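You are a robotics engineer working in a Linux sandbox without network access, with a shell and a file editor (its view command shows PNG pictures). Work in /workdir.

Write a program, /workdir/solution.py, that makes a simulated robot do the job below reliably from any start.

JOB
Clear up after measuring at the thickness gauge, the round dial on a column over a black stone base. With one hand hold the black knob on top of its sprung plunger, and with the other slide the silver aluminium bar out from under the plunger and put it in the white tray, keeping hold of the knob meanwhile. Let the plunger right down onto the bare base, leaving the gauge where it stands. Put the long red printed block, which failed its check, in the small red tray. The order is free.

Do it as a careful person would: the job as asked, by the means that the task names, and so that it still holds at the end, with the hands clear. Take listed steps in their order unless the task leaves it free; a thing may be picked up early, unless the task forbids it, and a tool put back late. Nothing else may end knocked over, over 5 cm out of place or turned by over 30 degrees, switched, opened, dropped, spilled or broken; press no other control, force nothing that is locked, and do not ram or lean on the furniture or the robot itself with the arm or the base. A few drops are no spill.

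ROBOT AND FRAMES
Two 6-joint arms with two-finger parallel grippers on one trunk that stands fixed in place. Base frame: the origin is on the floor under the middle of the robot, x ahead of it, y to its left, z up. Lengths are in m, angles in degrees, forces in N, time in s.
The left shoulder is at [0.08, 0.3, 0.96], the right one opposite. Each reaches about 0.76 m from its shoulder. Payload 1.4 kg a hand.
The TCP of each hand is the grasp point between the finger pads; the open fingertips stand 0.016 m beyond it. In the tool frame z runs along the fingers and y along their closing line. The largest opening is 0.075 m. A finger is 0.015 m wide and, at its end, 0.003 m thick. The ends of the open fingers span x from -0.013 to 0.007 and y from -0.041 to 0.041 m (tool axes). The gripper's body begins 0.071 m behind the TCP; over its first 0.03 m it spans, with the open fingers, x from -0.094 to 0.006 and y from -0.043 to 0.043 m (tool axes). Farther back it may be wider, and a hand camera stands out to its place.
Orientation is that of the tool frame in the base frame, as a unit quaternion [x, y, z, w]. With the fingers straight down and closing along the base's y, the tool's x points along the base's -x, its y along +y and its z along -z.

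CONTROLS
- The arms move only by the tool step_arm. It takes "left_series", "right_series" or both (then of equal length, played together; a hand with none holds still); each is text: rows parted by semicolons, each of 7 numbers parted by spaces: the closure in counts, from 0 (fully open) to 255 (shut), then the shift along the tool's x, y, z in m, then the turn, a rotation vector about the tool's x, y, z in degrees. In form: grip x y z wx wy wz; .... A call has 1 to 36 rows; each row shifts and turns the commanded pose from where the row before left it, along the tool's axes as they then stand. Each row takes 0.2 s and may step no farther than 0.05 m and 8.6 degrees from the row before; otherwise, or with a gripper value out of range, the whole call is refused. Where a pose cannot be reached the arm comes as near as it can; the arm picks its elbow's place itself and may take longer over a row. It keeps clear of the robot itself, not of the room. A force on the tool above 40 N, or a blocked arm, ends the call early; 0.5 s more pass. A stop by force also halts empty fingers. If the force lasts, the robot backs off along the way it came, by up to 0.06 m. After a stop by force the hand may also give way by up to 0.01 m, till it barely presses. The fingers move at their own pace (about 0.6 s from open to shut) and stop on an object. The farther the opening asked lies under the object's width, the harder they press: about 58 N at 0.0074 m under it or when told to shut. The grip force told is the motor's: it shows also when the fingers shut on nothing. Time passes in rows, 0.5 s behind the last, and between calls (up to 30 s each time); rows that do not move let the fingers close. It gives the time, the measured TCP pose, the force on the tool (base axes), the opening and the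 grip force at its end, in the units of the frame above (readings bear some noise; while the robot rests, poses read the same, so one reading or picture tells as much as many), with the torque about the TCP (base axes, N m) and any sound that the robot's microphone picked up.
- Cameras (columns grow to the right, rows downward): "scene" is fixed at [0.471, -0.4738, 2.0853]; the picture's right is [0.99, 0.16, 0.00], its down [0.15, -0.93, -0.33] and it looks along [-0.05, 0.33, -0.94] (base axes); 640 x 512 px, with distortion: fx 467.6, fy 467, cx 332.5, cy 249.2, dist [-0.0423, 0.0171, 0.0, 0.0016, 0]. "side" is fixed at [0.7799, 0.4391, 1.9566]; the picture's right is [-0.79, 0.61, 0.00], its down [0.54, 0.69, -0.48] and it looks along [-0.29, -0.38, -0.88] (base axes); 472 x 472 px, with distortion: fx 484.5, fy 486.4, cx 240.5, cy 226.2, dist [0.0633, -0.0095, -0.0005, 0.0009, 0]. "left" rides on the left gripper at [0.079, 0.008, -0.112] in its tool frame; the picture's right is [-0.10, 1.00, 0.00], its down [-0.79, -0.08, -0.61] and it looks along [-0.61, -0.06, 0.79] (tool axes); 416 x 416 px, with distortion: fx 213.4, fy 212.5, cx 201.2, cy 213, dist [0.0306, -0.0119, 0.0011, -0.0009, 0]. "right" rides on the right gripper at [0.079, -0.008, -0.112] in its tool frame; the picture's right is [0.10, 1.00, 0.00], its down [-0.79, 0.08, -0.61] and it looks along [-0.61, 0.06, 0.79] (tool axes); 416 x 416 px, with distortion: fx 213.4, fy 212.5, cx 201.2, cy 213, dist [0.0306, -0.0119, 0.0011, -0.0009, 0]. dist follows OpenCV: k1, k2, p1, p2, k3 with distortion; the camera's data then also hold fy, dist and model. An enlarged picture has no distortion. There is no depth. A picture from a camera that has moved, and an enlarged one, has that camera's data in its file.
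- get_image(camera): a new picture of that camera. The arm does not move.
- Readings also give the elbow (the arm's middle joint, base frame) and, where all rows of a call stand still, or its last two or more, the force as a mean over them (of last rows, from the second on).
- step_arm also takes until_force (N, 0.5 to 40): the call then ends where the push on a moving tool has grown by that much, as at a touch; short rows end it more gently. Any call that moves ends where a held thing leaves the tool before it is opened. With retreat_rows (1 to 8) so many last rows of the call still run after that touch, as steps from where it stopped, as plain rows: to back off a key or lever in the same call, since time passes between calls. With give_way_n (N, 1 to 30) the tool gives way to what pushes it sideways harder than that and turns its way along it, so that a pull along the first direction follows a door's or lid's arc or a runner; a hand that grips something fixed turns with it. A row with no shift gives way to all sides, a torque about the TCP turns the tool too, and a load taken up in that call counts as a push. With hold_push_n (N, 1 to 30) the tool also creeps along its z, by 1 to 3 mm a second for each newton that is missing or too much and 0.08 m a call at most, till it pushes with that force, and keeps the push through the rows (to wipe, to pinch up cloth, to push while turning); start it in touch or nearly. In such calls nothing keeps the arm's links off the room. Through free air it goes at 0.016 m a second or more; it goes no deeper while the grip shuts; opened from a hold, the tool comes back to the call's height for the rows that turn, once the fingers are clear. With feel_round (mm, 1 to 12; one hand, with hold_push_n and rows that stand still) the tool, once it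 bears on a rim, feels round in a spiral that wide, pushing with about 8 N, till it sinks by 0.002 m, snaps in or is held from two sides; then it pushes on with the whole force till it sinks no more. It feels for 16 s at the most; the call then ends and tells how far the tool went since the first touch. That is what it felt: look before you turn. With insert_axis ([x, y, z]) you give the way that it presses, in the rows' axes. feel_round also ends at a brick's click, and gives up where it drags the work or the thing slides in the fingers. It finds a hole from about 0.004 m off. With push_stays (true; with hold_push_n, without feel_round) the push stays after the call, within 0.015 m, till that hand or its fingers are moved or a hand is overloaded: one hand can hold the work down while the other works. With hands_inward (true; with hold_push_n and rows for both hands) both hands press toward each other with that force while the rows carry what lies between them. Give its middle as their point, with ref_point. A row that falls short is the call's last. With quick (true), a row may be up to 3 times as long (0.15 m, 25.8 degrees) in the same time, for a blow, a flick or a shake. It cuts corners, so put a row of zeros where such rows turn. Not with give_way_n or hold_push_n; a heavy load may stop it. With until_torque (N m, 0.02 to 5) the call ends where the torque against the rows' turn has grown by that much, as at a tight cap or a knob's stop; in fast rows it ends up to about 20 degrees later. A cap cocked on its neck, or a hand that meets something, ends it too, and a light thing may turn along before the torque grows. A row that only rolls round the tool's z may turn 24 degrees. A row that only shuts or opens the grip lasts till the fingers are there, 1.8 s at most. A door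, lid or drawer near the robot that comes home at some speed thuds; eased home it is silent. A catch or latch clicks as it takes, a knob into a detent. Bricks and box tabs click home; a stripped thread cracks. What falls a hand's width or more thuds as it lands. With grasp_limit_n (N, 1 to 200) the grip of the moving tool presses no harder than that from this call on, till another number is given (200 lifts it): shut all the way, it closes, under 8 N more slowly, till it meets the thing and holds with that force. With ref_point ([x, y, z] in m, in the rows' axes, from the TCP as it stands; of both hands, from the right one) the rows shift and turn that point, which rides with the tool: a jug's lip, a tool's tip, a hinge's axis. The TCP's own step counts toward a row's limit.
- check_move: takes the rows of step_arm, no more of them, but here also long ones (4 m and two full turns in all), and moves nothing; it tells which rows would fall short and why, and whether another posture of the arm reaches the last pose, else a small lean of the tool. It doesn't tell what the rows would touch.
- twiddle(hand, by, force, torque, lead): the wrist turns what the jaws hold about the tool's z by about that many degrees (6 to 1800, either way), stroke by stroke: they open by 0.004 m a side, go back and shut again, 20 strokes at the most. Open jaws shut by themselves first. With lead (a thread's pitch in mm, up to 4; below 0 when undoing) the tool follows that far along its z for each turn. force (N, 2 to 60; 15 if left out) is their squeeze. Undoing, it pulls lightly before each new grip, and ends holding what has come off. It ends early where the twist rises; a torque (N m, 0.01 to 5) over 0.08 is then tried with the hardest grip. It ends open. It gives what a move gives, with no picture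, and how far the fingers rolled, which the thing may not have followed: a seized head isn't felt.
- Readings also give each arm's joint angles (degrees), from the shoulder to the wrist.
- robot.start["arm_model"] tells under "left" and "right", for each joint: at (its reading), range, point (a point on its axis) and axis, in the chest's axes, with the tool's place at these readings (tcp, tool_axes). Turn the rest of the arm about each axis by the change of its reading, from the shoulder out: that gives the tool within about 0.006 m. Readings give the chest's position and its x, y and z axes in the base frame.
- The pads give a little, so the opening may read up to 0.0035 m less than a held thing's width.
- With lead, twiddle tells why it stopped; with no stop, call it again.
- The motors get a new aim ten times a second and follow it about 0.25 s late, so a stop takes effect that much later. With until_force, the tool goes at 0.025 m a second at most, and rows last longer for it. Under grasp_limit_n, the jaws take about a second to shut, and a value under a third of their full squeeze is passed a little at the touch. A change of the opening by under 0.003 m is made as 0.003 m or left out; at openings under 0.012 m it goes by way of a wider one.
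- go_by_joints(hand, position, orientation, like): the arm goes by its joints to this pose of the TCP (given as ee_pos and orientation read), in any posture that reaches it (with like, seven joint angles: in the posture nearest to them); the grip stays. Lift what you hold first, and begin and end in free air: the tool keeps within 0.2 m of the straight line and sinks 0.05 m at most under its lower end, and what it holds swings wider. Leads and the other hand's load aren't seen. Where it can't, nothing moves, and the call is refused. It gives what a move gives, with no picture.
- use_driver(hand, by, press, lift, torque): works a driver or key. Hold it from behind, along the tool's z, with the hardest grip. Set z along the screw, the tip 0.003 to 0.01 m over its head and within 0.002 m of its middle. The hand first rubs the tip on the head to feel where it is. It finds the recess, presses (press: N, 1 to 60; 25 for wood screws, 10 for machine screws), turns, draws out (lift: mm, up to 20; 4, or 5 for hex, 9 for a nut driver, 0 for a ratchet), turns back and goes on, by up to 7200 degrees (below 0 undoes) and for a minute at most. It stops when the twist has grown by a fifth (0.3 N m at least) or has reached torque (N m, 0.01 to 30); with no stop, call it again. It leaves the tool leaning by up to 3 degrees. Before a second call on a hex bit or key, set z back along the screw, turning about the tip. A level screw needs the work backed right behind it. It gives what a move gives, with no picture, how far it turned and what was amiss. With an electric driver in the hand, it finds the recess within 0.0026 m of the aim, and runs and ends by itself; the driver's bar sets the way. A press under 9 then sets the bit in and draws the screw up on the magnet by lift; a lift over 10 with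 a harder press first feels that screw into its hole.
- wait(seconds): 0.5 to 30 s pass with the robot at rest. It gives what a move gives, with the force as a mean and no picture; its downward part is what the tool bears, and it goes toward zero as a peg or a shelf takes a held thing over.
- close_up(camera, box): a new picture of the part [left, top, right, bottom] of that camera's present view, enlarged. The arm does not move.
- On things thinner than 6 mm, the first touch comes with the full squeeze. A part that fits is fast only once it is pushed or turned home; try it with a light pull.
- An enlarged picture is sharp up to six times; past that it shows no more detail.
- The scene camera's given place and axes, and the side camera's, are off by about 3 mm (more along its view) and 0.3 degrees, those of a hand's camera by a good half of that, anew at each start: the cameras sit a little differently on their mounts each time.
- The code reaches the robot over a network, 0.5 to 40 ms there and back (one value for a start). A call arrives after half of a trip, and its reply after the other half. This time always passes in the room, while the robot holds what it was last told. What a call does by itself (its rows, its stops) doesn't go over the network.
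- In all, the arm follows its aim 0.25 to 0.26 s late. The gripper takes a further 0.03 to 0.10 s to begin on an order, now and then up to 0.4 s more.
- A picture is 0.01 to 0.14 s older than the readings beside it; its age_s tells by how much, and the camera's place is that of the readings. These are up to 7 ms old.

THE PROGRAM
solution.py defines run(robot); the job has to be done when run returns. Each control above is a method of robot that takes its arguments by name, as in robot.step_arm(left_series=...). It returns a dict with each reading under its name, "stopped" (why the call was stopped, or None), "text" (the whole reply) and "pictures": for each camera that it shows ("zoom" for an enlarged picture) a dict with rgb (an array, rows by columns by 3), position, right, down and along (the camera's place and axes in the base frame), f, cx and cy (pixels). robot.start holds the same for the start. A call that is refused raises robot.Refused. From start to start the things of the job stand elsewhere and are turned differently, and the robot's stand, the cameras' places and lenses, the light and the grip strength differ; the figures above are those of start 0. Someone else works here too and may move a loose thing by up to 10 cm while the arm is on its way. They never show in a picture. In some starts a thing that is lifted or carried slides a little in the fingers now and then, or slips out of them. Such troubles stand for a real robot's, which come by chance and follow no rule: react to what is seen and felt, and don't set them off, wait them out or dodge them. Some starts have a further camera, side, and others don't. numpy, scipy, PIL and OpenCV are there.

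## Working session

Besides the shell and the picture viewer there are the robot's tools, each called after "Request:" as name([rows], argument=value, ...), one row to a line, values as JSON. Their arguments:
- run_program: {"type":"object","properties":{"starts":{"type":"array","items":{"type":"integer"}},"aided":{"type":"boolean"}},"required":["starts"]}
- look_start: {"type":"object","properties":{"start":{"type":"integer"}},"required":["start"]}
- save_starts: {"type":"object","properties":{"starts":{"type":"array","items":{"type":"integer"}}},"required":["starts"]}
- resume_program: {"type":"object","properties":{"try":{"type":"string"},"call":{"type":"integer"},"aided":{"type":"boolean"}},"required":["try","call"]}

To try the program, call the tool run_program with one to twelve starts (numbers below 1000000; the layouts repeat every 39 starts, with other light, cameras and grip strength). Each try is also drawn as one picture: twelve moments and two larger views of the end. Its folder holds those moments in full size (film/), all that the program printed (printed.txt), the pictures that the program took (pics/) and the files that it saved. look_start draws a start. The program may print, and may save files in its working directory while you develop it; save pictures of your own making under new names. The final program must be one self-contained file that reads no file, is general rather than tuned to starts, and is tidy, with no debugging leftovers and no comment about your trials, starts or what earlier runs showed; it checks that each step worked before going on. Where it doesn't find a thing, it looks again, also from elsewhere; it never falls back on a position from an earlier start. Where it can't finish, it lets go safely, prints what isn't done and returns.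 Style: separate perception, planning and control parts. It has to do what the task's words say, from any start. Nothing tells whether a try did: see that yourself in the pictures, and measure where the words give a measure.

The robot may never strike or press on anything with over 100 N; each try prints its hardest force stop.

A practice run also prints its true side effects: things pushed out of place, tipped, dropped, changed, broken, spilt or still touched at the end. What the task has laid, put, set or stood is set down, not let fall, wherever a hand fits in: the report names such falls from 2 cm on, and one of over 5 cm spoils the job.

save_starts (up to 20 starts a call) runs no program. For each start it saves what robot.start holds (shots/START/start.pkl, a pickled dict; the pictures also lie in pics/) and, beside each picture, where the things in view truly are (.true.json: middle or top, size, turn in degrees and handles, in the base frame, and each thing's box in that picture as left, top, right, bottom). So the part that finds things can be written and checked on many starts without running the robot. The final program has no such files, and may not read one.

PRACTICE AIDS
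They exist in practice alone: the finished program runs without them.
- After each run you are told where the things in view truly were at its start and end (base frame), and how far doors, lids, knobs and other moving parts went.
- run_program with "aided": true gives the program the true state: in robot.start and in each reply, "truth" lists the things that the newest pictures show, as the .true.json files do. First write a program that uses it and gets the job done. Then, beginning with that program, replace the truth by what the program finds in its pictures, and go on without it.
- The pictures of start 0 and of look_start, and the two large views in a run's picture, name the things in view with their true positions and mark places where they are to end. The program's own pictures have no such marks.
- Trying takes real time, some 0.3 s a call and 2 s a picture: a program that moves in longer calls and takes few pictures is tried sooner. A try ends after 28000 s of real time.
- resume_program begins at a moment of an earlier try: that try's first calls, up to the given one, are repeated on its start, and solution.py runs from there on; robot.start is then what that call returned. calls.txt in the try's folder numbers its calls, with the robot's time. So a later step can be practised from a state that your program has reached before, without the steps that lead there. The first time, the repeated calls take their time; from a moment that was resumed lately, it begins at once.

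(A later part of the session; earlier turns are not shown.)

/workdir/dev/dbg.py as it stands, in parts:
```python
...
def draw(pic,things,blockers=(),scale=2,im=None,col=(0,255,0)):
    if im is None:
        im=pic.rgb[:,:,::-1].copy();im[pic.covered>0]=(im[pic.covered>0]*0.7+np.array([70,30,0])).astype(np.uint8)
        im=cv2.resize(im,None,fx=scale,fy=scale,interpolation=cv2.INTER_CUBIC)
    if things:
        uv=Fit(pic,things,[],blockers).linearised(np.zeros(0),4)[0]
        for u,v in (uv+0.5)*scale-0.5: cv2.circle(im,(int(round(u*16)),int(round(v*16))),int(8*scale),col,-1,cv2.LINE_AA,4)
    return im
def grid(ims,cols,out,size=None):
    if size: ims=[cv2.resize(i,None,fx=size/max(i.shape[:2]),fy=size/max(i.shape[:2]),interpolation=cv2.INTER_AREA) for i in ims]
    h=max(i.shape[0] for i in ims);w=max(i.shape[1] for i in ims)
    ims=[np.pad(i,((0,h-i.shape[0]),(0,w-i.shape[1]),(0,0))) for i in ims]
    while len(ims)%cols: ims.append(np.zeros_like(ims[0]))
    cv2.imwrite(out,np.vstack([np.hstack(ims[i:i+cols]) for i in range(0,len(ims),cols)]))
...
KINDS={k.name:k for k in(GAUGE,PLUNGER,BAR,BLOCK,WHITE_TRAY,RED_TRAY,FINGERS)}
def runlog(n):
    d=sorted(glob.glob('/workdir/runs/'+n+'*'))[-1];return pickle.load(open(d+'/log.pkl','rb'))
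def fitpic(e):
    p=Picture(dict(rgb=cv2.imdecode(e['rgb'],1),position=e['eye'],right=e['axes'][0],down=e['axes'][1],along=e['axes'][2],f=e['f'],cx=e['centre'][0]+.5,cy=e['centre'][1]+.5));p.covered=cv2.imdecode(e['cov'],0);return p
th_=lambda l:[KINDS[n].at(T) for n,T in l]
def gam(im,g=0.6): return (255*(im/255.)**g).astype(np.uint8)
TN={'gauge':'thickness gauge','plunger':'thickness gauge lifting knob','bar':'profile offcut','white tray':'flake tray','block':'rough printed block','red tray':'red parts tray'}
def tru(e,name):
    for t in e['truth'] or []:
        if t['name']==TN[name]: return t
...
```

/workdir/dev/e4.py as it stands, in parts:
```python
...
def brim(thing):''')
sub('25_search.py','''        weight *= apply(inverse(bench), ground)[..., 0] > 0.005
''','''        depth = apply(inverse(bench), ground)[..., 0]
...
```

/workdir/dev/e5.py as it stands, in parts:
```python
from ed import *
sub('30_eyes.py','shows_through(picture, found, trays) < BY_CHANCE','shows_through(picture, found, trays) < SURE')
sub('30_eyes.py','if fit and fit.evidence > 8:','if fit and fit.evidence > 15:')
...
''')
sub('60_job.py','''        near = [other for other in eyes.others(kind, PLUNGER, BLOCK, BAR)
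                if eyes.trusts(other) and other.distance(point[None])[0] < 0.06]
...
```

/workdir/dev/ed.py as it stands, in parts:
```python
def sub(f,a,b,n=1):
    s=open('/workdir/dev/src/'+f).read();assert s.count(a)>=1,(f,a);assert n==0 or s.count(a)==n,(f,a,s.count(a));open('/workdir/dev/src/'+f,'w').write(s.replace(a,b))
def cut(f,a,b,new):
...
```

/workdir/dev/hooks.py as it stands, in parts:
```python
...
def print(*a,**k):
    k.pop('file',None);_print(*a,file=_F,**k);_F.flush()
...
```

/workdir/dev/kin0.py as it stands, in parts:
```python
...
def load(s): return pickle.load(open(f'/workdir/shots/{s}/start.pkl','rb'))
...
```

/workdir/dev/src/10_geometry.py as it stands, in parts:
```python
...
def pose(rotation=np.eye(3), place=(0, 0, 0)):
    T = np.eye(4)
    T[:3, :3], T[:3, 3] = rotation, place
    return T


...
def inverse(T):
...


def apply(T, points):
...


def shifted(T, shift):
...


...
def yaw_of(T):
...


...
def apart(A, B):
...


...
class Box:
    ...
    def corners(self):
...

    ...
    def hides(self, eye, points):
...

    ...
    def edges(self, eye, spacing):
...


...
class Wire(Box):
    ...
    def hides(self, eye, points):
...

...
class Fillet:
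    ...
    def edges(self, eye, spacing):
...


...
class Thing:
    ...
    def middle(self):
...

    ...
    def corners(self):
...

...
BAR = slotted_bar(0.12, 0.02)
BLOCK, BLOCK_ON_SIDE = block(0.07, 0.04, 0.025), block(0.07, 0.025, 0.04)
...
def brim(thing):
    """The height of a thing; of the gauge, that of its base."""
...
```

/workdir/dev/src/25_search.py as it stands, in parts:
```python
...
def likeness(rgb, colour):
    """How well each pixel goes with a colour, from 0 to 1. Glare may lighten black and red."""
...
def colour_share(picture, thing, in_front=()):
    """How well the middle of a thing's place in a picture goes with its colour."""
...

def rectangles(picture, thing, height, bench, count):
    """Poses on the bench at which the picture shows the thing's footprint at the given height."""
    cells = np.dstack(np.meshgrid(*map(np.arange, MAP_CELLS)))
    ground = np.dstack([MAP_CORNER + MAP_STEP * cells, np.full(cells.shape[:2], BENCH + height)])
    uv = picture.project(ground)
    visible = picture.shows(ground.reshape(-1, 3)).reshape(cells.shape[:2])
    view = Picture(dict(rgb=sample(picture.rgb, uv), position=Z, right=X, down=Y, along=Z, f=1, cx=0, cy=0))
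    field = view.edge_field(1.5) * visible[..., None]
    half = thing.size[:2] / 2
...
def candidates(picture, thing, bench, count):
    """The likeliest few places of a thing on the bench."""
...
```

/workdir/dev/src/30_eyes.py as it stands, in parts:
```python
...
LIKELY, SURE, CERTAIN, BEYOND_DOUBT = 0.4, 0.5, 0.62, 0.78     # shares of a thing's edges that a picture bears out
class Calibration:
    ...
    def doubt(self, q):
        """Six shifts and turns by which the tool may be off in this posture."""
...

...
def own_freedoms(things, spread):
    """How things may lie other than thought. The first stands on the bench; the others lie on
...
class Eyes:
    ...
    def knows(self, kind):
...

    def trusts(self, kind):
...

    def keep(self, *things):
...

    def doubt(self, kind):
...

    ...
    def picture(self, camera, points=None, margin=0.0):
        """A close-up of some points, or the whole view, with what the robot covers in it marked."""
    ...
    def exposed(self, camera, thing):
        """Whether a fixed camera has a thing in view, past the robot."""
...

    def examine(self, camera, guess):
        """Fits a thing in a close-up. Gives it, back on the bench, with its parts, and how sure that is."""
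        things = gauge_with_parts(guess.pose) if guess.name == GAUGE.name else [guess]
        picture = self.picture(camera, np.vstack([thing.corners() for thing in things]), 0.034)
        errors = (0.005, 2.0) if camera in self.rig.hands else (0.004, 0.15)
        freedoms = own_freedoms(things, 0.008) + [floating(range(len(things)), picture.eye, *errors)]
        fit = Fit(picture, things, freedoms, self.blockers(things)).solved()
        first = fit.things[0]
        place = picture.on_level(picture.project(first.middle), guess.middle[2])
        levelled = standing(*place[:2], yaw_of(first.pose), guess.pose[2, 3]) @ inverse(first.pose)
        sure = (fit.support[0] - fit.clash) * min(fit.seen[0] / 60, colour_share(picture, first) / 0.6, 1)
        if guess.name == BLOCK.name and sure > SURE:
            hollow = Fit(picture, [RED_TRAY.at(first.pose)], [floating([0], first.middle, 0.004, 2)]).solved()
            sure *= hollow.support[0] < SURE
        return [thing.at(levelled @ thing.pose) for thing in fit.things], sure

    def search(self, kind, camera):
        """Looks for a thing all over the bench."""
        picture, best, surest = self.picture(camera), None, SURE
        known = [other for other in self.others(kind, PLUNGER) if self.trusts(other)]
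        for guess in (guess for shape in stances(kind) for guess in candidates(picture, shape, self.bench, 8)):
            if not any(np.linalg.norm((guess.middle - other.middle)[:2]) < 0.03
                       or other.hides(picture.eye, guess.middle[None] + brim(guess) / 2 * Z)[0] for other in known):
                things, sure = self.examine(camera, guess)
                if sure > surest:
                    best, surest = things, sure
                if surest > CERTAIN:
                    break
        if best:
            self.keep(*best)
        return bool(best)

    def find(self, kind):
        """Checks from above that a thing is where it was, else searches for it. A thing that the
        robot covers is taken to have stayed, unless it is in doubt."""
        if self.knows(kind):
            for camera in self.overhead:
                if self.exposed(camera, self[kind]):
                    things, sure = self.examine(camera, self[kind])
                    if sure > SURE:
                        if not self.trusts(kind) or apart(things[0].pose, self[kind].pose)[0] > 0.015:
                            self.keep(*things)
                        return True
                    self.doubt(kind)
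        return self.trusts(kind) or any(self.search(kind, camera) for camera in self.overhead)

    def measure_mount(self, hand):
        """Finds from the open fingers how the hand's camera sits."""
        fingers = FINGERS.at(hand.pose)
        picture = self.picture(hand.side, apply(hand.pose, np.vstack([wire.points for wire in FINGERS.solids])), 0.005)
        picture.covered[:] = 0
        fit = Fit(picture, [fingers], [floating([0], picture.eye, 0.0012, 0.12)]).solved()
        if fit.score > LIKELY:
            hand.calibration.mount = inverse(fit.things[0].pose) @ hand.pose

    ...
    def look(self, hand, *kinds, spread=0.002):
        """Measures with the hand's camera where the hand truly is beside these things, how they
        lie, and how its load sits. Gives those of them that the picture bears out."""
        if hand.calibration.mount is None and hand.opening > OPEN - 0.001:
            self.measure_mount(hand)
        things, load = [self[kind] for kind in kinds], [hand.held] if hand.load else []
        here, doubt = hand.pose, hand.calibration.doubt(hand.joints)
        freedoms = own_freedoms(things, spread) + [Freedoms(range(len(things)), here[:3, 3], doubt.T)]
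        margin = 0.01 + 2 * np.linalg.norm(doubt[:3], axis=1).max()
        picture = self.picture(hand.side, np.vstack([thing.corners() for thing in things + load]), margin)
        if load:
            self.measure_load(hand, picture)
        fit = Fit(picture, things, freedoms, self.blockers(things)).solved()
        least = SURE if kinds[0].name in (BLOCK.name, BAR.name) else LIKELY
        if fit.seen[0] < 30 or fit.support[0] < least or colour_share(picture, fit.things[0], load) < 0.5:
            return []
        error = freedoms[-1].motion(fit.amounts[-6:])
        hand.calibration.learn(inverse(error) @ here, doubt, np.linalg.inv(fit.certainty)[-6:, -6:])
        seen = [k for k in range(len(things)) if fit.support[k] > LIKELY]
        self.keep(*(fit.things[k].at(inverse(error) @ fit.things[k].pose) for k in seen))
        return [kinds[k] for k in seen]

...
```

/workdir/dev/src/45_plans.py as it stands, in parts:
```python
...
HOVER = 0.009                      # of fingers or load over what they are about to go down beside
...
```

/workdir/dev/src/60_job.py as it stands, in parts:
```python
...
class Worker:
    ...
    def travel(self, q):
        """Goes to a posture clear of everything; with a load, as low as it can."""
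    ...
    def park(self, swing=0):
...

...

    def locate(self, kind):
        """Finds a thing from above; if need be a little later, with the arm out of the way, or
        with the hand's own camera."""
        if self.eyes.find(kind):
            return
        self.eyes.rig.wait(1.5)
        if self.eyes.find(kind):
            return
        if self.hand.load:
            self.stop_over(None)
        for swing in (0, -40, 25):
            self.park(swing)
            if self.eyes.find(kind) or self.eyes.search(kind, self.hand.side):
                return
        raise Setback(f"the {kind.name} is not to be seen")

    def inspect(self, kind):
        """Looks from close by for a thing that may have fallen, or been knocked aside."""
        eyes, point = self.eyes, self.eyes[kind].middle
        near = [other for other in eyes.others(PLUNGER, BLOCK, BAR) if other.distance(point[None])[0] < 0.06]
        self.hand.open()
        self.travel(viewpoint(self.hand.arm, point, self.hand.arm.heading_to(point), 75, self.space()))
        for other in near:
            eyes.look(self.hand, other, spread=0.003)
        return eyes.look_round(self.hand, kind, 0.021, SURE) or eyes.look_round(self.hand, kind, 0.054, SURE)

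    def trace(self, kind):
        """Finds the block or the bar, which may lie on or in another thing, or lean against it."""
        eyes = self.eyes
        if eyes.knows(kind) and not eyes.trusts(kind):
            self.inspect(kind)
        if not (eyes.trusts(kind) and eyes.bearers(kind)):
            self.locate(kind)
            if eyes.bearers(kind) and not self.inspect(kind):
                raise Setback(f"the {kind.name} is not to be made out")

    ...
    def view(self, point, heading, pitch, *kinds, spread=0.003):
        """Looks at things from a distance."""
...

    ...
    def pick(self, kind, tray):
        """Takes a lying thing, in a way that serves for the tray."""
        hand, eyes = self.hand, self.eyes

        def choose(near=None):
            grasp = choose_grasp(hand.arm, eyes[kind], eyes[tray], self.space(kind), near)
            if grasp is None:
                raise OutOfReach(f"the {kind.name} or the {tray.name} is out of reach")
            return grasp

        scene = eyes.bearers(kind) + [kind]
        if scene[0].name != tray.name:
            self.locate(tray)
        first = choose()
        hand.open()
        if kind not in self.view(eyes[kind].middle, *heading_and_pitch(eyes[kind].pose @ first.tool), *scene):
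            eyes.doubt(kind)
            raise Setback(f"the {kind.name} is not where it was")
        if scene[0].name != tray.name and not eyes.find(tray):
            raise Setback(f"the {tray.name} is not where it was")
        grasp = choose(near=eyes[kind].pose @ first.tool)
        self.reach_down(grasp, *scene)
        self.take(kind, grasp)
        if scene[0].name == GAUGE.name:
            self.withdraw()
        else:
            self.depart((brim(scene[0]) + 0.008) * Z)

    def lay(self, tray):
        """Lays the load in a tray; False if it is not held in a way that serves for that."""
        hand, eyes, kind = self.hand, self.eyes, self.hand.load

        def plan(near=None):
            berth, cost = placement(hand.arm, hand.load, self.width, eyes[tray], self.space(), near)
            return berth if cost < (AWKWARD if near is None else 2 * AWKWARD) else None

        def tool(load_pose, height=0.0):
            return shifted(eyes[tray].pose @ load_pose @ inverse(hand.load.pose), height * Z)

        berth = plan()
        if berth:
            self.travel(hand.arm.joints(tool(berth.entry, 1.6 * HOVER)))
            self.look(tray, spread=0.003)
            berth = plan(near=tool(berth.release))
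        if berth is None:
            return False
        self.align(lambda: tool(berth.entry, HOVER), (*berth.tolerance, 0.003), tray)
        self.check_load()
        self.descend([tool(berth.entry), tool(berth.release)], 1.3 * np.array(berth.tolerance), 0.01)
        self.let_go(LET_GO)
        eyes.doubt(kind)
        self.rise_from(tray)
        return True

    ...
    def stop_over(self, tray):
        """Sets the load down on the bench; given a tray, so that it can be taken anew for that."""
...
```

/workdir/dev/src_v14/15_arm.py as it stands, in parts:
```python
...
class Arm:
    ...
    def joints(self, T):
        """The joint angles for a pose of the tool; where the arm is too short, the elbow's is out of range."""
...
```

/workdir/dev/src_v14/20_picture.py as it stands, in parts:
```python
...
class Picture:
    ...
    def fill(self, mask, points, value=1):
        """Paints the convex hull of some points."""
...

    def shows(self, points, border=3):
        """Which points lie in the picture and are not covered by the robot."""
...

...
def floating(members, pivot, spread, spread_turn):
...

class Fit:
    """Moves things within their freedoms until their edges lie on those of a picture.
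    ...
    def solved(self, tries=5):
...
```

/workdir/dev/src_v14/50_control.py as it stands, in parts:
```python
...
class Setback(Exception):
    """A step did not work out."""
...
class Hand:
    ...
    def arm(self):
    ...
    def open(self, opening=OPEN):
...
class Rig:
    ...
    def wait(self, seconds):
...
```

View /workdir/view/a.png

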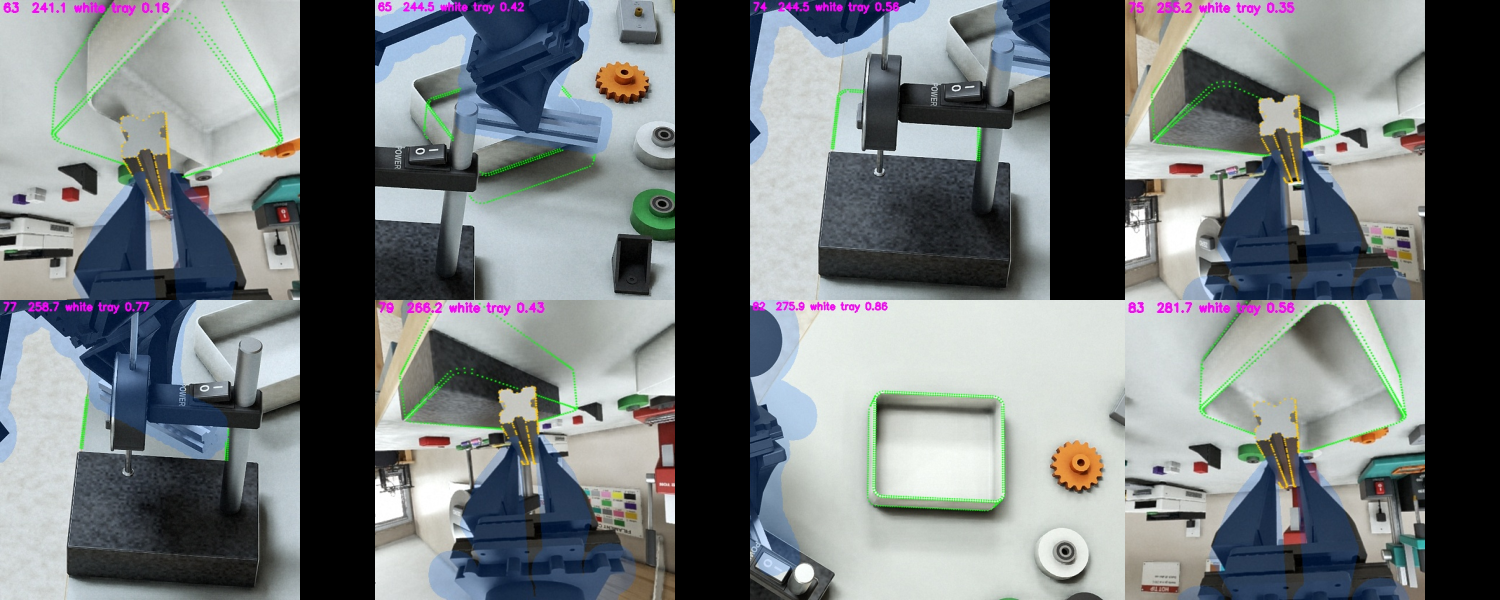

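```bash
cd /workdir/dev; cp -r src src_v15; cat > q11.py <<'EOF'
from dbg import *
def open_share(picture, thing, blockers):
    points = thing.edges(picture.eye, 0.003)[0]
    points = points[~thing.hides(picture.eye, points)]
    free = picture.shows(points)
    for other in blockers:
        free &= ~other.hides(picture.eye, points)
    return free.mean()
def spill(picture, thing, others):
    mask = np.zeros_like(picture.covered)
    for margin, value in ((0.012, 1), (0.003, 0)):
        picture.fill(mask, apply(thing.pose, (apply(inverse(thing.pose),thing.corners())-thing.size[2]/2*Z)*(1+2*margin/thing.size)+thing.size[2]/2*Z), value)
    for other in others:
        if other.colour==thing.colour: picture.fill(mask, other.corners(), 0)
    mask = (mask > 0) & (picture.covered == 0)
    return likeness(picture.rgb, thing.colour)[mask].mean() if mask.any() else 0.0
R={}
for d in sorted(glob.glob('/workdir/runs/01[2-7]*')):
    try: L=pickle.load(open(d+'/log.pkl','rb'))
    except Exception: continue
    for k,e in enumerate(L['fits']):
        n=e['end'][0][0]
        if n not in('block','white tray','red tray','gauge') or e['support'][0]<0.4 or e['seen'][0]<30: continue
        t=tru(e,n)
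        th=th_(e['end'])[0];bl=th_(e['bl']);p=fitpic(e)
        err=np.linalg.norm(th.middle[:2]-np.array(t['centre'][:2])) if t else 9
        hand=e['cam'] in('left','right')
        if hand and n!='block': continue
        if not hand and n=='red tray' and not bl: continue
        if not th.level: continue
        R.setdefault((n,'hand' if hand else e['cam'],err<0.015),[]).append((open_share(p,th,bl),spill(p,th,bl) if n=='block' else 0,e['support'][0],os.path.basename(d),k))
for key in sorted(R):
    a=np.array([r[:3] for r in R[key]])
    print(key,len(a),'share',np.round(np.percentile(a[:,0],[0,5,50,100]),2),'spill',np.round(np.percentile(a[:,1],[0,50,95,100]),2),'sup',np.round(np.percentile(a[:,2],[0,5,50,100]),2))
print([(r[3][-7:],r[4],round(r[1],2),round(r[2],2)) for k in R if k[0]=='block' for r in R[k] if r[1]>0.08])
print([(k[0],k[1],r[3][-7:],r[4],round(r[0],2),round(r[2],2)) for k in R if k[2] and k[1]!='hand' for r in R[k] if r[0]<0.7])
EOF
export OMP_NUM_THREADS=1 OPENBLAS_NUM_THREADS=1; python q11.py
```

```text
('block', 'hand', np.False_) 65 share [0.28 0.38 1.   1.  ] spill [0.   0.19 0.61 0.83] sup [0.42 0.45 0.55 0.9 ]
('block', 'hand', np.True_) 158 share [0.3  0.51 1.   1.  ] spill [0.   0.   0.05 0.08] sup [0.59 0.76 0.87 0.95]
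('block', 'scene', np.False_) 88 share [0.28 0.46 1.   1.  ] spill [0.   0.02 0.28 0.37] sup [0.4  0.41 0.49 0.87]
('block', 'scene', np.True_) 106 share [0.68 0.97 1.   1.  ] spill [0.   0.   0.27 0.35] sup [0.4  0.41 0.75 0.91]
('block', 'side', np.False_) 49 share [0.44 0.62 0.88 1.  ] spill [0.   0.22 0.75 0.92] sup [0.4  0.4  0.44 0.68]
('block', 'side', np.True_) 14 share [0.76 0.76 1.   1.  ] spill [0.   0.2  0.25 0.26] sup [0.4  0.4  0.42 0.72]
('gauge', 'scene', False) 15 share [1. 1. 1. 1.] spill [0. 0. 0. 0.] sup [0.68 0.69 0.73 0.78]
('gauge', 'scene', np.True_) 64 share [1. 1. 1. 1.] spill [0. 0. 0. 0.] sup [0.61 0.65 0.74 0.78]
('red tray', 'scene', np.False_) 22 share [0.63 0.72 0.72 1.  ] spill [0. 0. 0. 0.] sup [0.42 0.43 0.48 0.68]
('red tray', 'scene', np.True_) 158 share [0.44 0.7  1.   1.  ] spill [0. 0. 0. 0.] sup [0.4  0.42 0.67 0.89]
('red tray', 'side', np.False_) 5 share [0.92 0.92 1.   1.  ] spill [0. 0. 0. 0.] sup [0.4  0.4  0.44 0.47]
('red tray', 'side', np.True_) 46 share [0.34 0.5  0.69 1.  ] spill [0. 0. 0. 0.] sup [0.4  0.41 0.69 0.85]
('white tray', 'scene', False) 7 share [1. 1. 1. 1.] spill [0. 0. 0. 0.] sup [0.8  0.8  0.8  0.81]
('white tray', 'scene', np.True_) 103 share [0.89 0.97 1.   1.  ] spill [0. 0. 0. 0.] sup [0.71 0.73 0.8  0.91]
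('white tray', 'side', np.False_) 4 share [0.18 0.19 0.28 0.48] spill [0. 0. 0. 0.] sup [0.4  0.41 0.49 0.77]
('white tray', 'side', np.True_) 25 share [0.66 0.75 1.   1.  ] spill [0. 0. 0. 0.] sup [0.63 0.64 0.79 0.84]
[('tart301', 103, np.float32(0.35), np.float64(0.41)), ('tart301', 237, np.float32(0.28), np.float64(0.41)), ('tart301', 272, np.float32(0.28), np.float64(0.41)), ('tart301', 318, np.float32(0.27), np.float64(0.41)), ('tart301', 432, np.float32(0.34), np.float64(0.4)), ('tart301', 575, np.float32(0.28), np.float64(0.41)), ('tart301', 594, np.float32(0.28), np.float64(0.41)), ('tart302', 60, np.float32(0.08), np.float64(0.88)), ('tart202', 124, np.float32(0.47), np.float64(0.48)), ('tart202', 140, np.float32(0.34), np.float64(0.5)), ('tart202', 141, np.float32(0.36), np.float64(0.47)), ('tart202', 142, np.float32(0.61), np.float64(0.5)), ('tart202', 145, np.float32(0.71), np.float64(0.48)), ('tart202', 161, np.float32(0.19), np.float64(0.62)), ('tart202', 251, np.float32(0.69), np.float64(0.43)), ('tart202', 252, np.float32(0.4), np.float64(0.63)), ('tart202', 258, np.float32(0.55), np.float64(0.49)), ('tart202', 274, np.float32(0.56), np.float64(0.51)), ('tart202', 276, np.float32(0.43), np.float64(0.52)), ('tart202', 281, np.float32(0.83), np.float64(0.51)), ('tart202', 283, np.float32(0.61), np.float64(0.48)), ('tart202', 366, np.float32(0.37), np.float64(0.52)), ('tart202', 371, np.float32(0.26), np.float64(0.62)), ('tart301', 73, np.float32(0.26), np.float64(0.54)), ('tart301', 74, np.float32(0.27), np.float64(0.51)), ('tart301', 121, np.float32(0.12), np.float64(0.5)), ('tart301', 141, np.float32(0.26), np.float64(0.55)), ('tart301', 146, np.float32(0.19), np.float64(0.61)), ('tart301', 149, np.float32(0.27), np.float64(0.5)), ('tart301', 151, np.float32(0.24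), np.float64(0.47)), ('tart301', 294, np.float32(0.32), np.float64(0.46)), ('tart301', 336, np.float32(0.08), np.float64(0.57)), ('tart301', 401, np.float32(0.26), np.float64(0.55)), ('tart301', 402, np.float32(0.27), np.float64(0.51)), ('tart301', 450, np.float32(0.19), np.float64(0.48)), ('tart301', 471, np.float32(0.26), np.float64(0.55)), ('tart301', 478, np.float32(0.31), np.float64(0.55)), ('tart301', 480, np.float32(0.16), np.float64(0.55)), ('tart301', 613, np.float32(0.33), np.float64(0.46)), ('tart301', 656, np.float32(0.13), np.float64(0.49)), ('tart301', 657, np.float32(0.15), np.float64(0.42)), ('tart299', 15, np.float32(0.19), np.float64(0.62)), ('tart299', 17, np.float32(0.31), np.float64(0.67)), ('tart299', 18, np.float32(0.25), np.float64(0.67)), ('tart299', 19, np.float32(0.24), np.float64(0.66)), ('tart299', 20, np.float32(0.25), np.float64(0.67)), ('tart299', 21, np.float32(0.26), np.float64(0.66)), ('tart299', 22, np.float32(0.25), np.float64(0.66)), ('tart299', 23, np.float32(0.23), np.float64(0.66)), ('tart202', 83, np.float32(0.12), np.float64(0.44)), ('tart202', 95, np.float32(0.12), np.float64(0.56)), ('tart202', 97, np.float32(0.09), np.float64(0.46)), ('tart202', 98, np.float32(0.14), np.float64(0.48)), ('tart202', 110, np.float32(0.11), np.float64(0.57)), ('tart202', 112, np.float32(0.11), np.float64(0.52)), ('tart202', 114, np.float32(0.09), np.float64(0.46)), ('tart202', 131, np.float32(0.12), np.float64(0.52)), ('tart202', 132, np.float32(0.09), np.float64(0.45)), ('tart202', 150, np.float32(0.12), np.float64(0.49)), ('tart202', 153, np.float32(0.12), np.float64(0.42)), ('tart202', 155, np.float32(0.14), np.float64(0.57)), ('tart202', 208, np.float32(0.11), np.float64(0.55)), ('tart202', 209, np.float32(0.09), np.float64(0.45)), ('tart202',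 223, np.float32(0.12), np.float64(0.55)), ('tart202', 225, np.float32(0.11), np.float64(0.5)), ('tart202', 239, np.float32(0.12), np.float64(0.54)), ('tart202', 241, np.float32(0.09), np.float64(0.47)), ('tart202', 262, np.float32(0.09), np.float64(0.57)), ('tart202', 265, np.float32(0.08), np.float64(0.47)), ('tart202', 327, np.float32(0.11), np.float64(0.58)), ('tart202', 354, np.float32(0.1), np.float64(0.47)), ('tart202', 355, np.float32(0.11), np.float64(0.42)), ('tart202', 356, np.float32(0.12), np.float64(0.58)), ('tart301', 101, np.float32(0.27), np.float64(0.41)), ('tart301', 125, np.float32(0.27), np.float64(0.41)), ('tart301', 127, np.float32(0.33), np.float64(0.42)), ('tart301', 273, np.float32(0.37), np.float64(0.41)), ('tart301', 430, np.float32(0.28), np.float64(0.43)), ('tart301', 454, np.float32(0.33), np.float64(0.44)), ('tart301', 456, np.float32(0.34), np.float64(0.43)), ('tart202', 211, np.float32(0.34), np.float64(0.43)), ('tart202', 212, np.float32(0.91), np.float64(0.54)), ('tart202', 213, np.float32(0.34), np.float64(0.41)), ('tart202', 227, np.float32(0.33), np.float64(0.43)), ('tart202', 230, np.float32(0.34), np.float64(0.41)), ('tart202', 233, np.float32(0.34), np.float64(0.4)), ('tart202', 243, np.float32(0.34), np.float64(0.42)), ('tart202', 266, np.float32(0.33), np.float64(0.41)), ('tart202', 267, np.float32(0.91), np.float64(0.54)), ('tart202', 268, np.float32(0.33), np.float64(0.41)), ('tart202', 329, np.float32(0.36), np.float64(0.46)), ('tart202', 341, np.float32(0.36), np.float64(0.46)), ('tart202', 343, np.float32(0.36), np.float64(0.47)), ('tart202', 358, np.float32(0.36), np.float64(0.47)), ('tart202', 359, np.float32(0.92), np.float64(0.53)), ('tart202', 409, np.float32(0.52), np.float64(0.55)), ('tart202', 449, np.float32(0.52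), np.float64(0.57)), ('tart202', 490, np.float32(0.5), np.float64(0.55)), ('tart241', 21, np.float32(0.11), np.float64(0.51)), ('tart241', 23, np.float32(0.27), np.float64(0.43)), ('tart241', 37, np.float32(0.11), np.float64(0.5)), ('tart241', 38, np.float32(0.27), np.float64(0.43)), ('tart301', 111, np.float32(0.22), np.float64(0.43)), ('tart301', 235, np.float32(0.21), np.float64(0.45)), ('tart301', 281, np.float32(0.22), np.float64(0.47)), ('tart301', 297, np.float32(0.21), np.float64(0.45)), ('tart301', 425, np.float32(0.28), np.float64(0.42)), ('tart301', 431, np.float32(0.22), np.float64(0.44)), ('tart301', 455, np.float32(0.22), np.float64(0.44)), ('tart301', 465, np.float32(0.22), np.float64(0.43)), ('tart301', 556, np.float32(0.22), np.float64(0.44)), ('tart301', 566, np.float32(0.22), np.float64(0.46)), ('tart301', 584, np.float32(0.22), np.float64(0.44)), ('tart301', 592, np.float32(0.22), np.float64(0.44)), ('tart301', 618, np.float32(0.22), np.float64(0.44)), ('tart299', 44, np.float32(0.1), np.float64(0.51)), ('tart299', 47, np.float32(0.09), np.float64(0.56)), ('tart299', 64, np.float32(0.09), np.float64(0.41)), ('tart301', 94, np.float32(0.26), np.float64(0.41)), ('tart301', 98, np.float32(0.25), np.float64(0.4)), ('tart301', 102, np.float32(0.21), np.float64(0.43)), ('tart301', 126, np.float32(0.21), np.float64(0.43)), ('tart301', 134, np.float32(0.22), np.float64(0.43)), ('tart301', 244, np.float32(0.18), np.float64(0.4)), ('tart301', 253, np.float32(0.19), np.float64(0.4)), ('tart301', 262, np.float32(0.18), np.float64(0.4)), ('tart301', 280, np.float32(0.18), np.float64(0.41)), ('tart301', 317, np.float32(0.19), np.float64(0.41)), ('tart301', 440, np.float32(0.22), np.float64(0.43)), ('tart301', 464, np.float32(0.22), np.float64(0.43))]
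[('red tray', 'scene', 'tart202', 30, np.float64(0.68), np.float64(0.69)), ('red tray', 'scene', 'tart238', 17, np.float64(0.44), np.float64(0.89)), ('red tray', 'scene', 'tart301', 47, np.float64(0.7), np.float64(0.41)), ('red tray', 'scene', 'tart301', 50, np.float64(0.7), np.float64(0.42)), ('red tray', 'scene', 'tart301', 166, np.float64(0.63), np.float64(0.43)), ('red tray', 'scene', 'tart301', 199, np.float64(0.67), np.float64(0.4)), ('red tray', 'scene', 'tart301', 216, np.float64(0.67), np.float64(0.43)), ('red tray', 'scene', 'tart301', 342, np.float64(0.67), np.float64(0.42)), ('red tray', 'scene', 'tart301', 378, np.float64(0.67), np.float64(0.41)), ('red tray', 'scene', 'tart301', 706, np.float64(0.68), np.float64(0.51)), ('block', 'scene', 'tart155', 14, np.float64(0.68), np.float64(0.77)), ('white tray', 'side', 'tart149', 43, np.float64(0.66), np.float64(0.79)), ('red tray', 'side', 'tart227', 38, np.float64(0.62), np.float64(0.74)), ('red tray', 'side', 'tart227', 51, np.float64(0.69), np.float64(0.64)), ('red tray', 'side', 'tart227', 55, np.float64(0.69), np.float64(0.63)), ('red tray', 'side', 'tart227', 59, np.float64(0.69), np.float64(0.64)), ('red tray', 'side', 'tart257', 25, np.float64(0.6), np.float64(0.68)), ('red tray', 'side', 'tart257', 28, np.float64(0.55), np.float64(0.69)), ('red tray', 'side', 'tart257', 31, np.float64(0.56), np.float64(0.69)), ('red tray', 'side', 'tart257', 35, np.float64(0.65), np.float64(0.69)), ('red tray', 'side', 'tart257', 39, np.float64(0.63), np.float64(0.72)), ('red tray', 'side', 'tart300', 16, np.float64(0.63), np.float64(0.77)), ('red tray', 'side', 'tart300', 19, np.float64(0.66), np.float64(0.78)), ('red tray', 'side', 'tart301', 22, np.float64(0.51), np.float64(0.42)), ('red tray', 'side', 'tart301', 30,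 np.float64(0.34), np.float64(0.41)), ('red tray', 'side', 'tart301', 39, np.float64(0.5), np.float64(0.44)), ('red tray', 'side', 'tart301', 58, np.float64(0.5), np.float64(0.44)), ('red tray', 'side', 'tart301', 350, np.float64(0.55), np.float64(0.41)), ('red tray', 'side', 'tart301', 368, np.float64(0.55), np.float64(0.42)), ('red tray', 'side', 'tart301', 387, np.float64(0.49), np.float64(0.44)), ('red tray', 'side', 'tart301', 671, np.float64(0.59), np.float64(0.4)), ('red tray', 'side', 'tart301', 691, np.float64(0.57), np.float64(0.44)), ('red tray', 'side', 'tart301', 710, np.float64(0.51), np.float64(0.85)), ('red tray', 'side', 'tart304', 13, np.float64(0.66), np.float64(0.67)), ('red tray', 'side', 'tart304', 17, np.float64(0.64), np.float64(0.77)), ('red tray', 'side', 'tart304', 24, np.float64(0.63), np.float64(0.66))]
```

```bash
cd /workdir; grep -B1 "is not where it was" runs/01[1-7]*/log.txt | grep "look#" | grep -E "tray" | cut -c1-90; cd dev; cat > q12.py <<'EOF'
from dbg import *
for d in sorted(glob.glob('/workdir/runs/01[0-7]*')):
    try: L=pickle.load(open(d+'/log.pkl','rb'))
    except Exception: continue
    last={}
    for k,e in enumerate(L['fits']):
        for n in('block','white tray','red tray','gauge'):
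            t=tru(e,n)
            if not t: continue
            c=np.array(t['centre']);y=t['yaw']
            if n in last and np.linalg.norm(c-last[n][0])>0.02 and all(h[3]>0.06 or n!='block' for h in e['hands'].values()) and abs(c[2]-last[n][0][2])<0.001:
                print(os.path.basename(d),k,'%.0f'%e['t'],n,np.round(1000*(c-last[n][0])[:2]),'%.0f'%(1000*np.linalg.norm(c-last[n][0])),'yaw %.0f'%(y-last[n][1]))
            last[n]=(c,y)
EOF
python q12.py | head -40
```

```text
runs/011_start118/log.txt- 315.4   look#81 l white tray 0 [0.08 0.46] [444  15] corr [0. 0
runs/011_start118/log.txt- 342.8   look#89 l white tray 0 [0.09 0.42] [442  14] corr [0. 0
runs/014_start202/log.txt- 169.0   look#39 r red tray 0 [0.21] [315] corr [0. 0. 0.] [0. 0
runs/015_start257/log.txt-  81.6   look#24 r red tray 0 [0.39] [521] corr [0. 0. 0.] [0. 0
runs/015_start257/log.txt-  86.3   look#27 r red tray 0 [0.31] [479] corr [0. 0. 0.] [0. 0
runs/015_start257/log.txt-  90.7   look#30 r red tray 0 [0.34] [404] corr [0. 0. 0.] [0. 0
runs/015_start257/log.txt-  95.1   look#33 r red tray 0 [0.32] [449] corr [0. 0. 0.] [0. 0
runs/015_start257/log.txt- 101.8   look#37 r red tray 0 [0.3] [425] corr [0. 0. 0.] [0. 0.
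runs/015_start257/log.txt- 108.8   look#41 r red tray 0 [0.29] [418] corr [0. 0. 0.] [0. 0
runs/016_start304/log.txt-  90.4   look#23 r red tray 0 [0.26] [358] corr [0. 0. 0.] [0. 0
runs/017_start302/log.txt- 244.5   look#64 l white tray 0 [0.18] [395] corr [0. 0. 0.] [0.
runs/017_start302/log.txt- 258.7   look#76 l white tray 0 [0.34] [279] corr [0. 0. 0.] [0.
runs/017_start302/log.txt- 275.9   look#81 l white tray 0 [0.37] [224] corr [0. 0. 0.] [0.
010_start0 6 20 block [  3. -52.] 52 yaw 2
010_start3 7 18 red tray [ 41. -36.] 55 yaw 1
010_start3 9 18 red tray [ 16. -15.] 22 yaw 1
011_start118 36 113 block [ 42. -73.] 84 yaw 333
011_start118 80 315 white tray [-25.   6.] 26 yaw 14
011_start153 18 56 block [-123.  -29.] 126 yaw 79
013_start118 17 53 block [-31.  -5.] 31 yaw -30
013_start201 22 26 block [  5. -58.] 58 yaw 1
014_start155 9 19 block [-11.  28.] 30 yaw 2
014_start199 8 19 block [ 45. -29.] 54 yaw 0
014_start199 10 22 block [ 25. -16.] 30 yaw 2
014_start202 147 232 red tray [ 41. 306.] 309 yaw -293
014_start202 259 289 red tray [ -67. -183.] 195 yaw -40
014_start202 497 506 white tray [-105.   91.] 139 yaw 0
014_start202 518 674 white tray [102. -92.] 137 yaw 0
014_start227 12 52 red tray [-24.  20.] 31 yaw -22
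014_start227 41 153 red tray [ 22. -15.] 27 yaw 13
015_start238 26 146 white tray [-113.   76.] 136 yaw 22
015_start238 60 357 white tray [111. -79.] 136 yaw -21
015_start241 53 97 red tray [-23.  21.] 31 yaw 340
015_start241 69 232 white tray [-105.   90.] 138 yaw 0
015_start241 94 413 white tray [103. -92.] 138 yaw 0
015_start253 8 18 block [-55.   1.] 55 yaw 0
015_start253 10 21 block [-41.   0.] 41 yaw -1
015_start256 15 21 block [ 32. -50.] 59 yaw -3
015_start266 12 56 red tray [-25.  22.] 33 yaw -21
016_start302 67 180 white tray [-105.  -30.] 109 yaw -33
017_start299 8 18 block [ 27. -53.] 59 yaw -1
017_start299 24 132 block [-49. -28.] 56 yaw 5
017_start302 13 38 block [  43. -107.] 115 yaw 150
017_start302 61 229 white tray [-32.  49.] 59 yaw 2
017_start307 13 40 block [  9. -43.] 44 yaw -340
```

```bash
cd /workdir/dev; cat > q13.py <<'EOF'
from dbg import *
def open_share(picture, thing, blockers):
    points = thing.edges(picture.eye, 0.003)[0]
    points = points[~thing.hides(picture.eye, points)]
    free = picture.shows(points)
    for other in blockers:
        free &= ~other.hides(picture.eye, points)
    return free.mean()
ims=[]
for run,k in (('016_start304',23),('017_start302',64),('014_start202',39),('015_start257',24),('017_start299',10),('015_start253',9),('015_start256',14)):
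    e=runlog(run)['fits'][k];p=fitpic(e);kind=KINDS[e['start'][0][0]];bl=th_(e['bl']);t=tru(e,kind.name)
    t0=time.time();C=candidates(p,kind,None,4)
    print(run,kind.name,t and (np.round(t['centre'],3),t['yaw']),'%.1fs'%(time.time()-t0))
    im=None
    for c in C:
        F=Fit(p,[c],own_freedoms([c],0.008)+[floating([0],p.eye,0.005,2.0)],bl).solved()
        print('   ',np.round(c.middle,3),'%.0f'%yaw_of(c.pose),'share %.2f'%open_share(p,c,bl),'sup %.2f'%F.support[0],F.seen)
        if im is None: im=draw(p,F.things,bl,1)
    ims.append(im if im is not None else draw(p,[],[],1))
grid(ims,4,'/workdir/view/a.png',330)
EOF
python q13.py
```

```text
016_start304 red tray (array([ 0.607, -0.316,  0.879]), -167.0) 1.5s
    [ 0.593 -0.306  0.873] -83 share 0.61 sup 0.65 [269]
    [ 0.628 -0.296  0.873] -80 share 0.58 sup 0.34 [190]
    [ 0.657 -0.313  0.873] 1 share 0.41 sup 0.51 [170]
    [ 0.622 -0.322  0.873] 79 share 0.58 sup 0.44 [218]
017_start302 white tray (array([0.63, 0.3 , 0.88]), -60.0) 1.7s
    [ 0.873 -0.101  0.88 ] -90 share 0.63 sup 0.52 [81]
    [0.632 0.303 0.88 ] 28 share 0.41 sup 0.66 [203]
    [0.7   0.097 0.88 ] -12 share 0.64 sup 0.28 [148]
    [0.742 0.286 0.88 ] -8 share 0.55 sup 0.29 [114]
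014_start202 red tray (array([ 0.528, -0.662,  0.928]), 142.0) 1.6s
    [ 0.578 -0.728  0.873] 41 share 0.57 sup 0.36 [204]
    [ 0.67  -0.77   0.873] 46 share 0.86 sup 0.57 [148]
    [ 0.641 -0.681  0.873] 43 share 0.55 sup 0.30 [167]
    [ 0.684 -0.732  0.873] 74 share 0.91 sup 0.30 [141]
015_start257 red tray (array([ 0.692, -0.374,  0.873]), 172.0) 1.8s
    [ 0.797 -0.388  0.873] 82 share 0.41 sup 0.52 [126]
    [ 0.73  -0.387  0.873] -12 share 0.76 sup 0.44 [351]
    [ 0.687 -0.366  0.873] 83 share 0.67 sup 0.38 [448]
    [ 0.731 -0.355  0.873] 7 share 0.67 sup 0.48 [314]
017_start299 block (array([ 0.617, -0.289,  0.872]), -149.0) 1.1s
    [ 0.614 -0.286  0.872] 21 share 0.76 sup 0.38 [174]
    [ 0.639 -0.303  0.872] -61 share 0.95 sup 0.85 [206]
    [ 0.638 -0.277  0.872] 21 share 1.00 sup 0.35 [230]
    [ 0.598 -0.26   0.872] -61 share 0.95 sup 0.80 [207]
015_start253 block (array([ 0.587, -0.351,  0.872]), 164.0) 1.2s
    [ 0.839 -0.033  0.872] -7 share 1.00 sup 0.62 [102]
    [0.833 0.004 0.872] 76 share 0.98 sup 0.50 [83]
    [ 0.812 -0.021  0.872] -62 share 0.77 sup 0.54 [95]
    [ 0.839 -0.073  0.872] -14 share 1.00 sup 0.45 [104]
015_start256 red tray (array([ 0.643, -0.415,  0.873]), -54.0) 1.4s
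    [ 0.559 -0.154  0.873] 24 share 1.00 sup 0.32 [343]
    [ 0.584 -0.144  0.873] 20 share 1.00 sup 0.29 [343]
    [ 0.578 -0.175  0.873] -67 share 1.00 sup 0.27 [342]
    [ 0.53  -0.158  0.873] -90 share 1.00 sup 0.29 [344]
```

View /workdir/view/a.png

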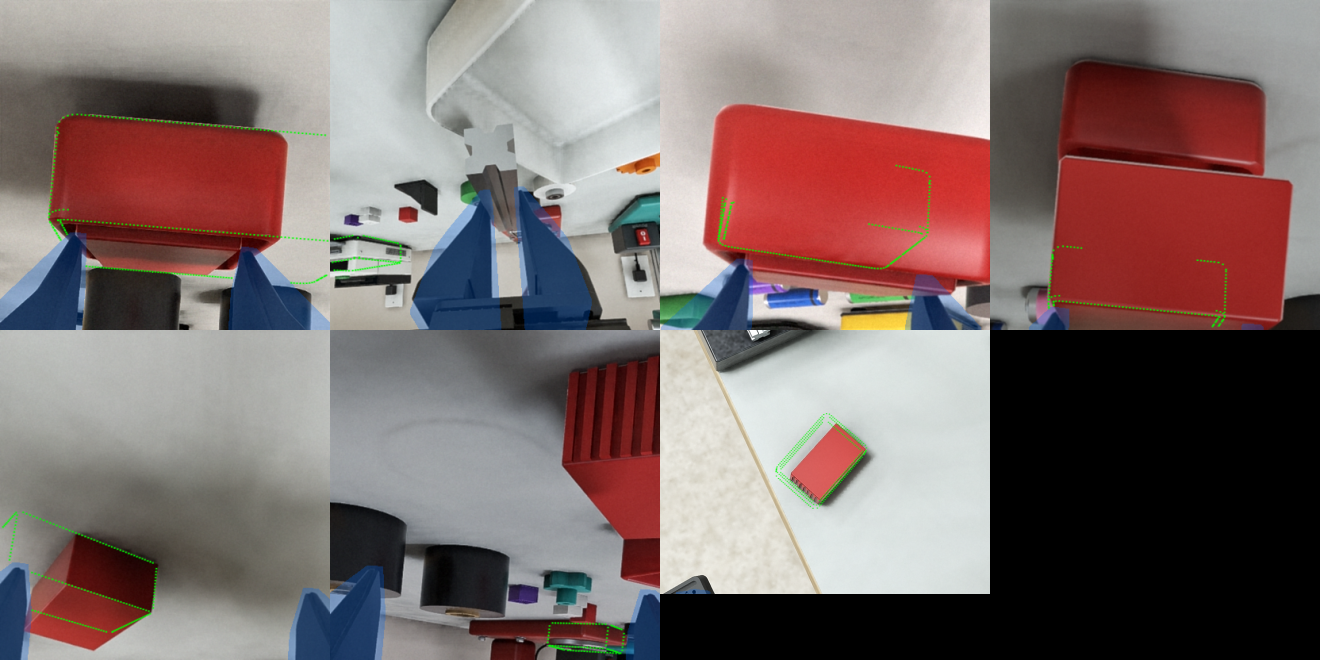

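```bash
cd /workdir/dev; cat > e1.py <<'EOF'
from ed import *
sub('25_search.py','''def rectangles(picture''','''def overflow(picture, thing, others):
    """What is taken off the block's support because its colour goes on beyond its outline."""
    if thing.name != BLOCK.name:
        return 0.0
    band, own = np.zeros_like(picture.covered), thing.solids[0].corners() - thing.size[2] / 2 * Z
    for margin, value in ((0.012, 1), (0.003, 0)):
        picture.fill(band, thing.middle + (own + margin * np.sign(own)) @ thing.pose[:3, :3].T, value)
    for other in others:
        if other.colour == thing.colour:
            picture.fill(band, other.corners(), 0)
    band = (band > 0) & (picture.covered == 0)
    return 1.5 * likeness(picture.rgb, thing.colour)[band].mean() if band.any() else 0.0


def open_share(picture, thing, others):
    """The share of a thing's edges that neither the robot nor other things would hide."""
    points = thing.edges(picture.eye, 0.003)[0]
    points = points[~thing.hides(picture.eye, points)]
    return np.all([picture.shows(points)] + [~other.hides(picture.eye, points) for other in others], axis=0).mean()


def rectangles(picture''')
sub('30_eyes.py','''        sure = (fit.support[0] - fit.clash) * min(fit.seen[0] / 60, colour_share(picture, first) / 0.6, 1)
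''','''        sure = fit.support[0] - fit.clash - overflow(picture, first, fit.blockers)
        sure *= min(fit.seen[0] / 60, colour_share(picture, first) / 0.6, 1)
''')
sub('30_eyes.py','''        """Looks for a thing all over the bench."""''','''        """Looks for a thing all over the bench, where most of it would be in view."""''')
sub('30_eyes.py','''            if not any(np.linalg.norm((guess.middle - other.middle)[:2]) < 0.03
                       or other.hides(picture.eye, guess.middle[None] + brim(guess) / 2 * Z)[0] for other in known):
''','''            taken = any(np.linalg.norm((guess.middle - other.middle)[:2]) < 0.03 for other in known)
            if not taken and open_share(picture, guess, known) > 0.6:
''')
cut('30_eyes.py','''    def find(self, kind):''','''    def measure_mount''','''    def confirm(self, kind):
        """Checks from above that a thing is where it was. One that the robot covers is taken to
        have stayed, unless it is in doubt."""
        for camera in self.overhead if self.knows(kind) else ():
            if self.exposed(camera, self[kind]):
                things, sure = self.examine(camera, self[kind])
                if sure > SURE:
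                    if not self.trusts(kind) or apart(things[0].pose, self[kind].pose)[0] > 0.015:
                        self.keep(*things)
                    return True
                self.doubt(kind)
        return self.trusts(kind)

    def find(self, kind):
        return self.confirm(kind) or any(self.search(kind, camera) for camera in self.overhead)

''')
sub('30_eyes.py','''        least = SURE if kinds[0].name in (BLOCK.name, BAR.name) else LIKELY
''','''        least = SURE if kinds[0].name in (BLOCK.name, BAR.name) else LIKELY
        least += overflow(picture, fit.things[0], fit.blockers)
''')
cut('60_job.py','''    def locate(self, kind):''','''    def inspect(''','''    def locate(self, kind):
        """Finds a thing from above; if need be with the arm out of the way, or with the hand's
        own camera."""
        if self.eyes.confirm(kind):
            return
        if self.hand.load:
            self.eyes.rig.wait(1.5)
            if self.eyes.find(kind):
                return
            self.stop_over(None)
        for swing in (0, -40, 25):
            self.park(swing)
            if self.eyes.find(kind) or self.eyes.search(kind, self.hand.side):
                return
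        raise Setback(f"the {kind.name} is not to be seen")

''')
sub('60_job.py','''        if eyes.knows(kind) and not eyes.trusts(kind):
            self.inspect(kind)
''','''        if eyes.knows(kind) and not eyes.trusts(kind) and self.inspect(kind):
            return
''')
sub('60_job.py','''not eyes.find(tray):''','''not eyes.confirm(tray):''')
sub('60_job.py','''        berth = plan()
        if berth:
            self.travel(hand.arm.joints(tool(berth.entry, 1.6 * HOVER)))
            self.look(tray, spread=0.003)
            berth = plan(near=tool(berth.release))
''','''        berth = plan()
        if berth:
            self.carry_over(tray, tool(berth.entry, 1.6 * HOVER))
            berth = plan(near=tool(berth.release))
''')
sub('60_job.py','''    def lay(self, tray):''','''    def carry_over(self, tray, T):
        """Brings the load over a tray; if that has gone, the hand goes back to clear the view."""
        hand, start = self.hand, self.hand.pose
        self.travel(hand.arm.joints(T))
        try:
            self.look(tray, spread=0.003)
        except Setback:
            self.travel(hand.arm.joints(shifted(start, max(T[2, 3] - start[2, 3], 0) * Z)))
            raise

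    def lay(self, tray):''')
sub('60_job.py','tries=7','tries=10',0)
EOF
python e1.py; cat ed.py; grep -n "find(" src/*.py; cat lay.py
```

```text
def sub(f,a,b,n=1):
    s=open('/workdir/dev/src/'+f).read();assert s.count(a)>=1,(f,a);assert n==0 or s.count(a)==n,(f,a,s.count(a));open('/workdir/dev/src/'+f,'w').write(s.replace(a,b))
def cut(f,a,b,new):
    s=open('/workdir/dev/src/'+f).read();assert s.count(a)==1,(f,a,s.count(a));i=s.index(a);j=s.index(b,i+len(a)) if b else len(s);open('/workdir/dev/src/'+f,'w').write(s[:i]+new+s[j:])
src/30_eyes.py:231:    def find(self, kind):
src/60_job.py:57:            if self.eyes.find(kind):
src/60_job.py:62:            if self.eyes.find(kind) or self.eyes.search(kind, self.hand.side):
src/60_job.py:474:            self.eyes.find(kind)
from dbg import *
L,R=Arm('left'),Arm('right')
def pr(A,t): 
    d=t.pose[:2,3]-A.root[:2];h=np.degrees(np.arctan2(d[1],d[0]));return 'r%.3f h%4.0f m%4.0f'%(np.linalg.norm(d),h,(yaw_of(t.pose)-h+90)%180-90)
for s in range(39):
    o=true_things(shot_truth(s));g=o['gauge'].pose;b=o['bar']
    end=b.at(shifted(b.pose,-0.06*b.pose[:3,0]))
    print('%2d'%s,'G %.3f %6.3f %3.0f'%(*g[:2,3],yaw_of(g)),'|knob R',pr(R,o['plunger'])[:6],'L',pr(L,o['plunger'])[:6],'|end L',pr(L,end),'|W',pr(L,o['white tray']),'|B',pr(R,o['block']),'|T',pr(R,o['red tray']))
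```

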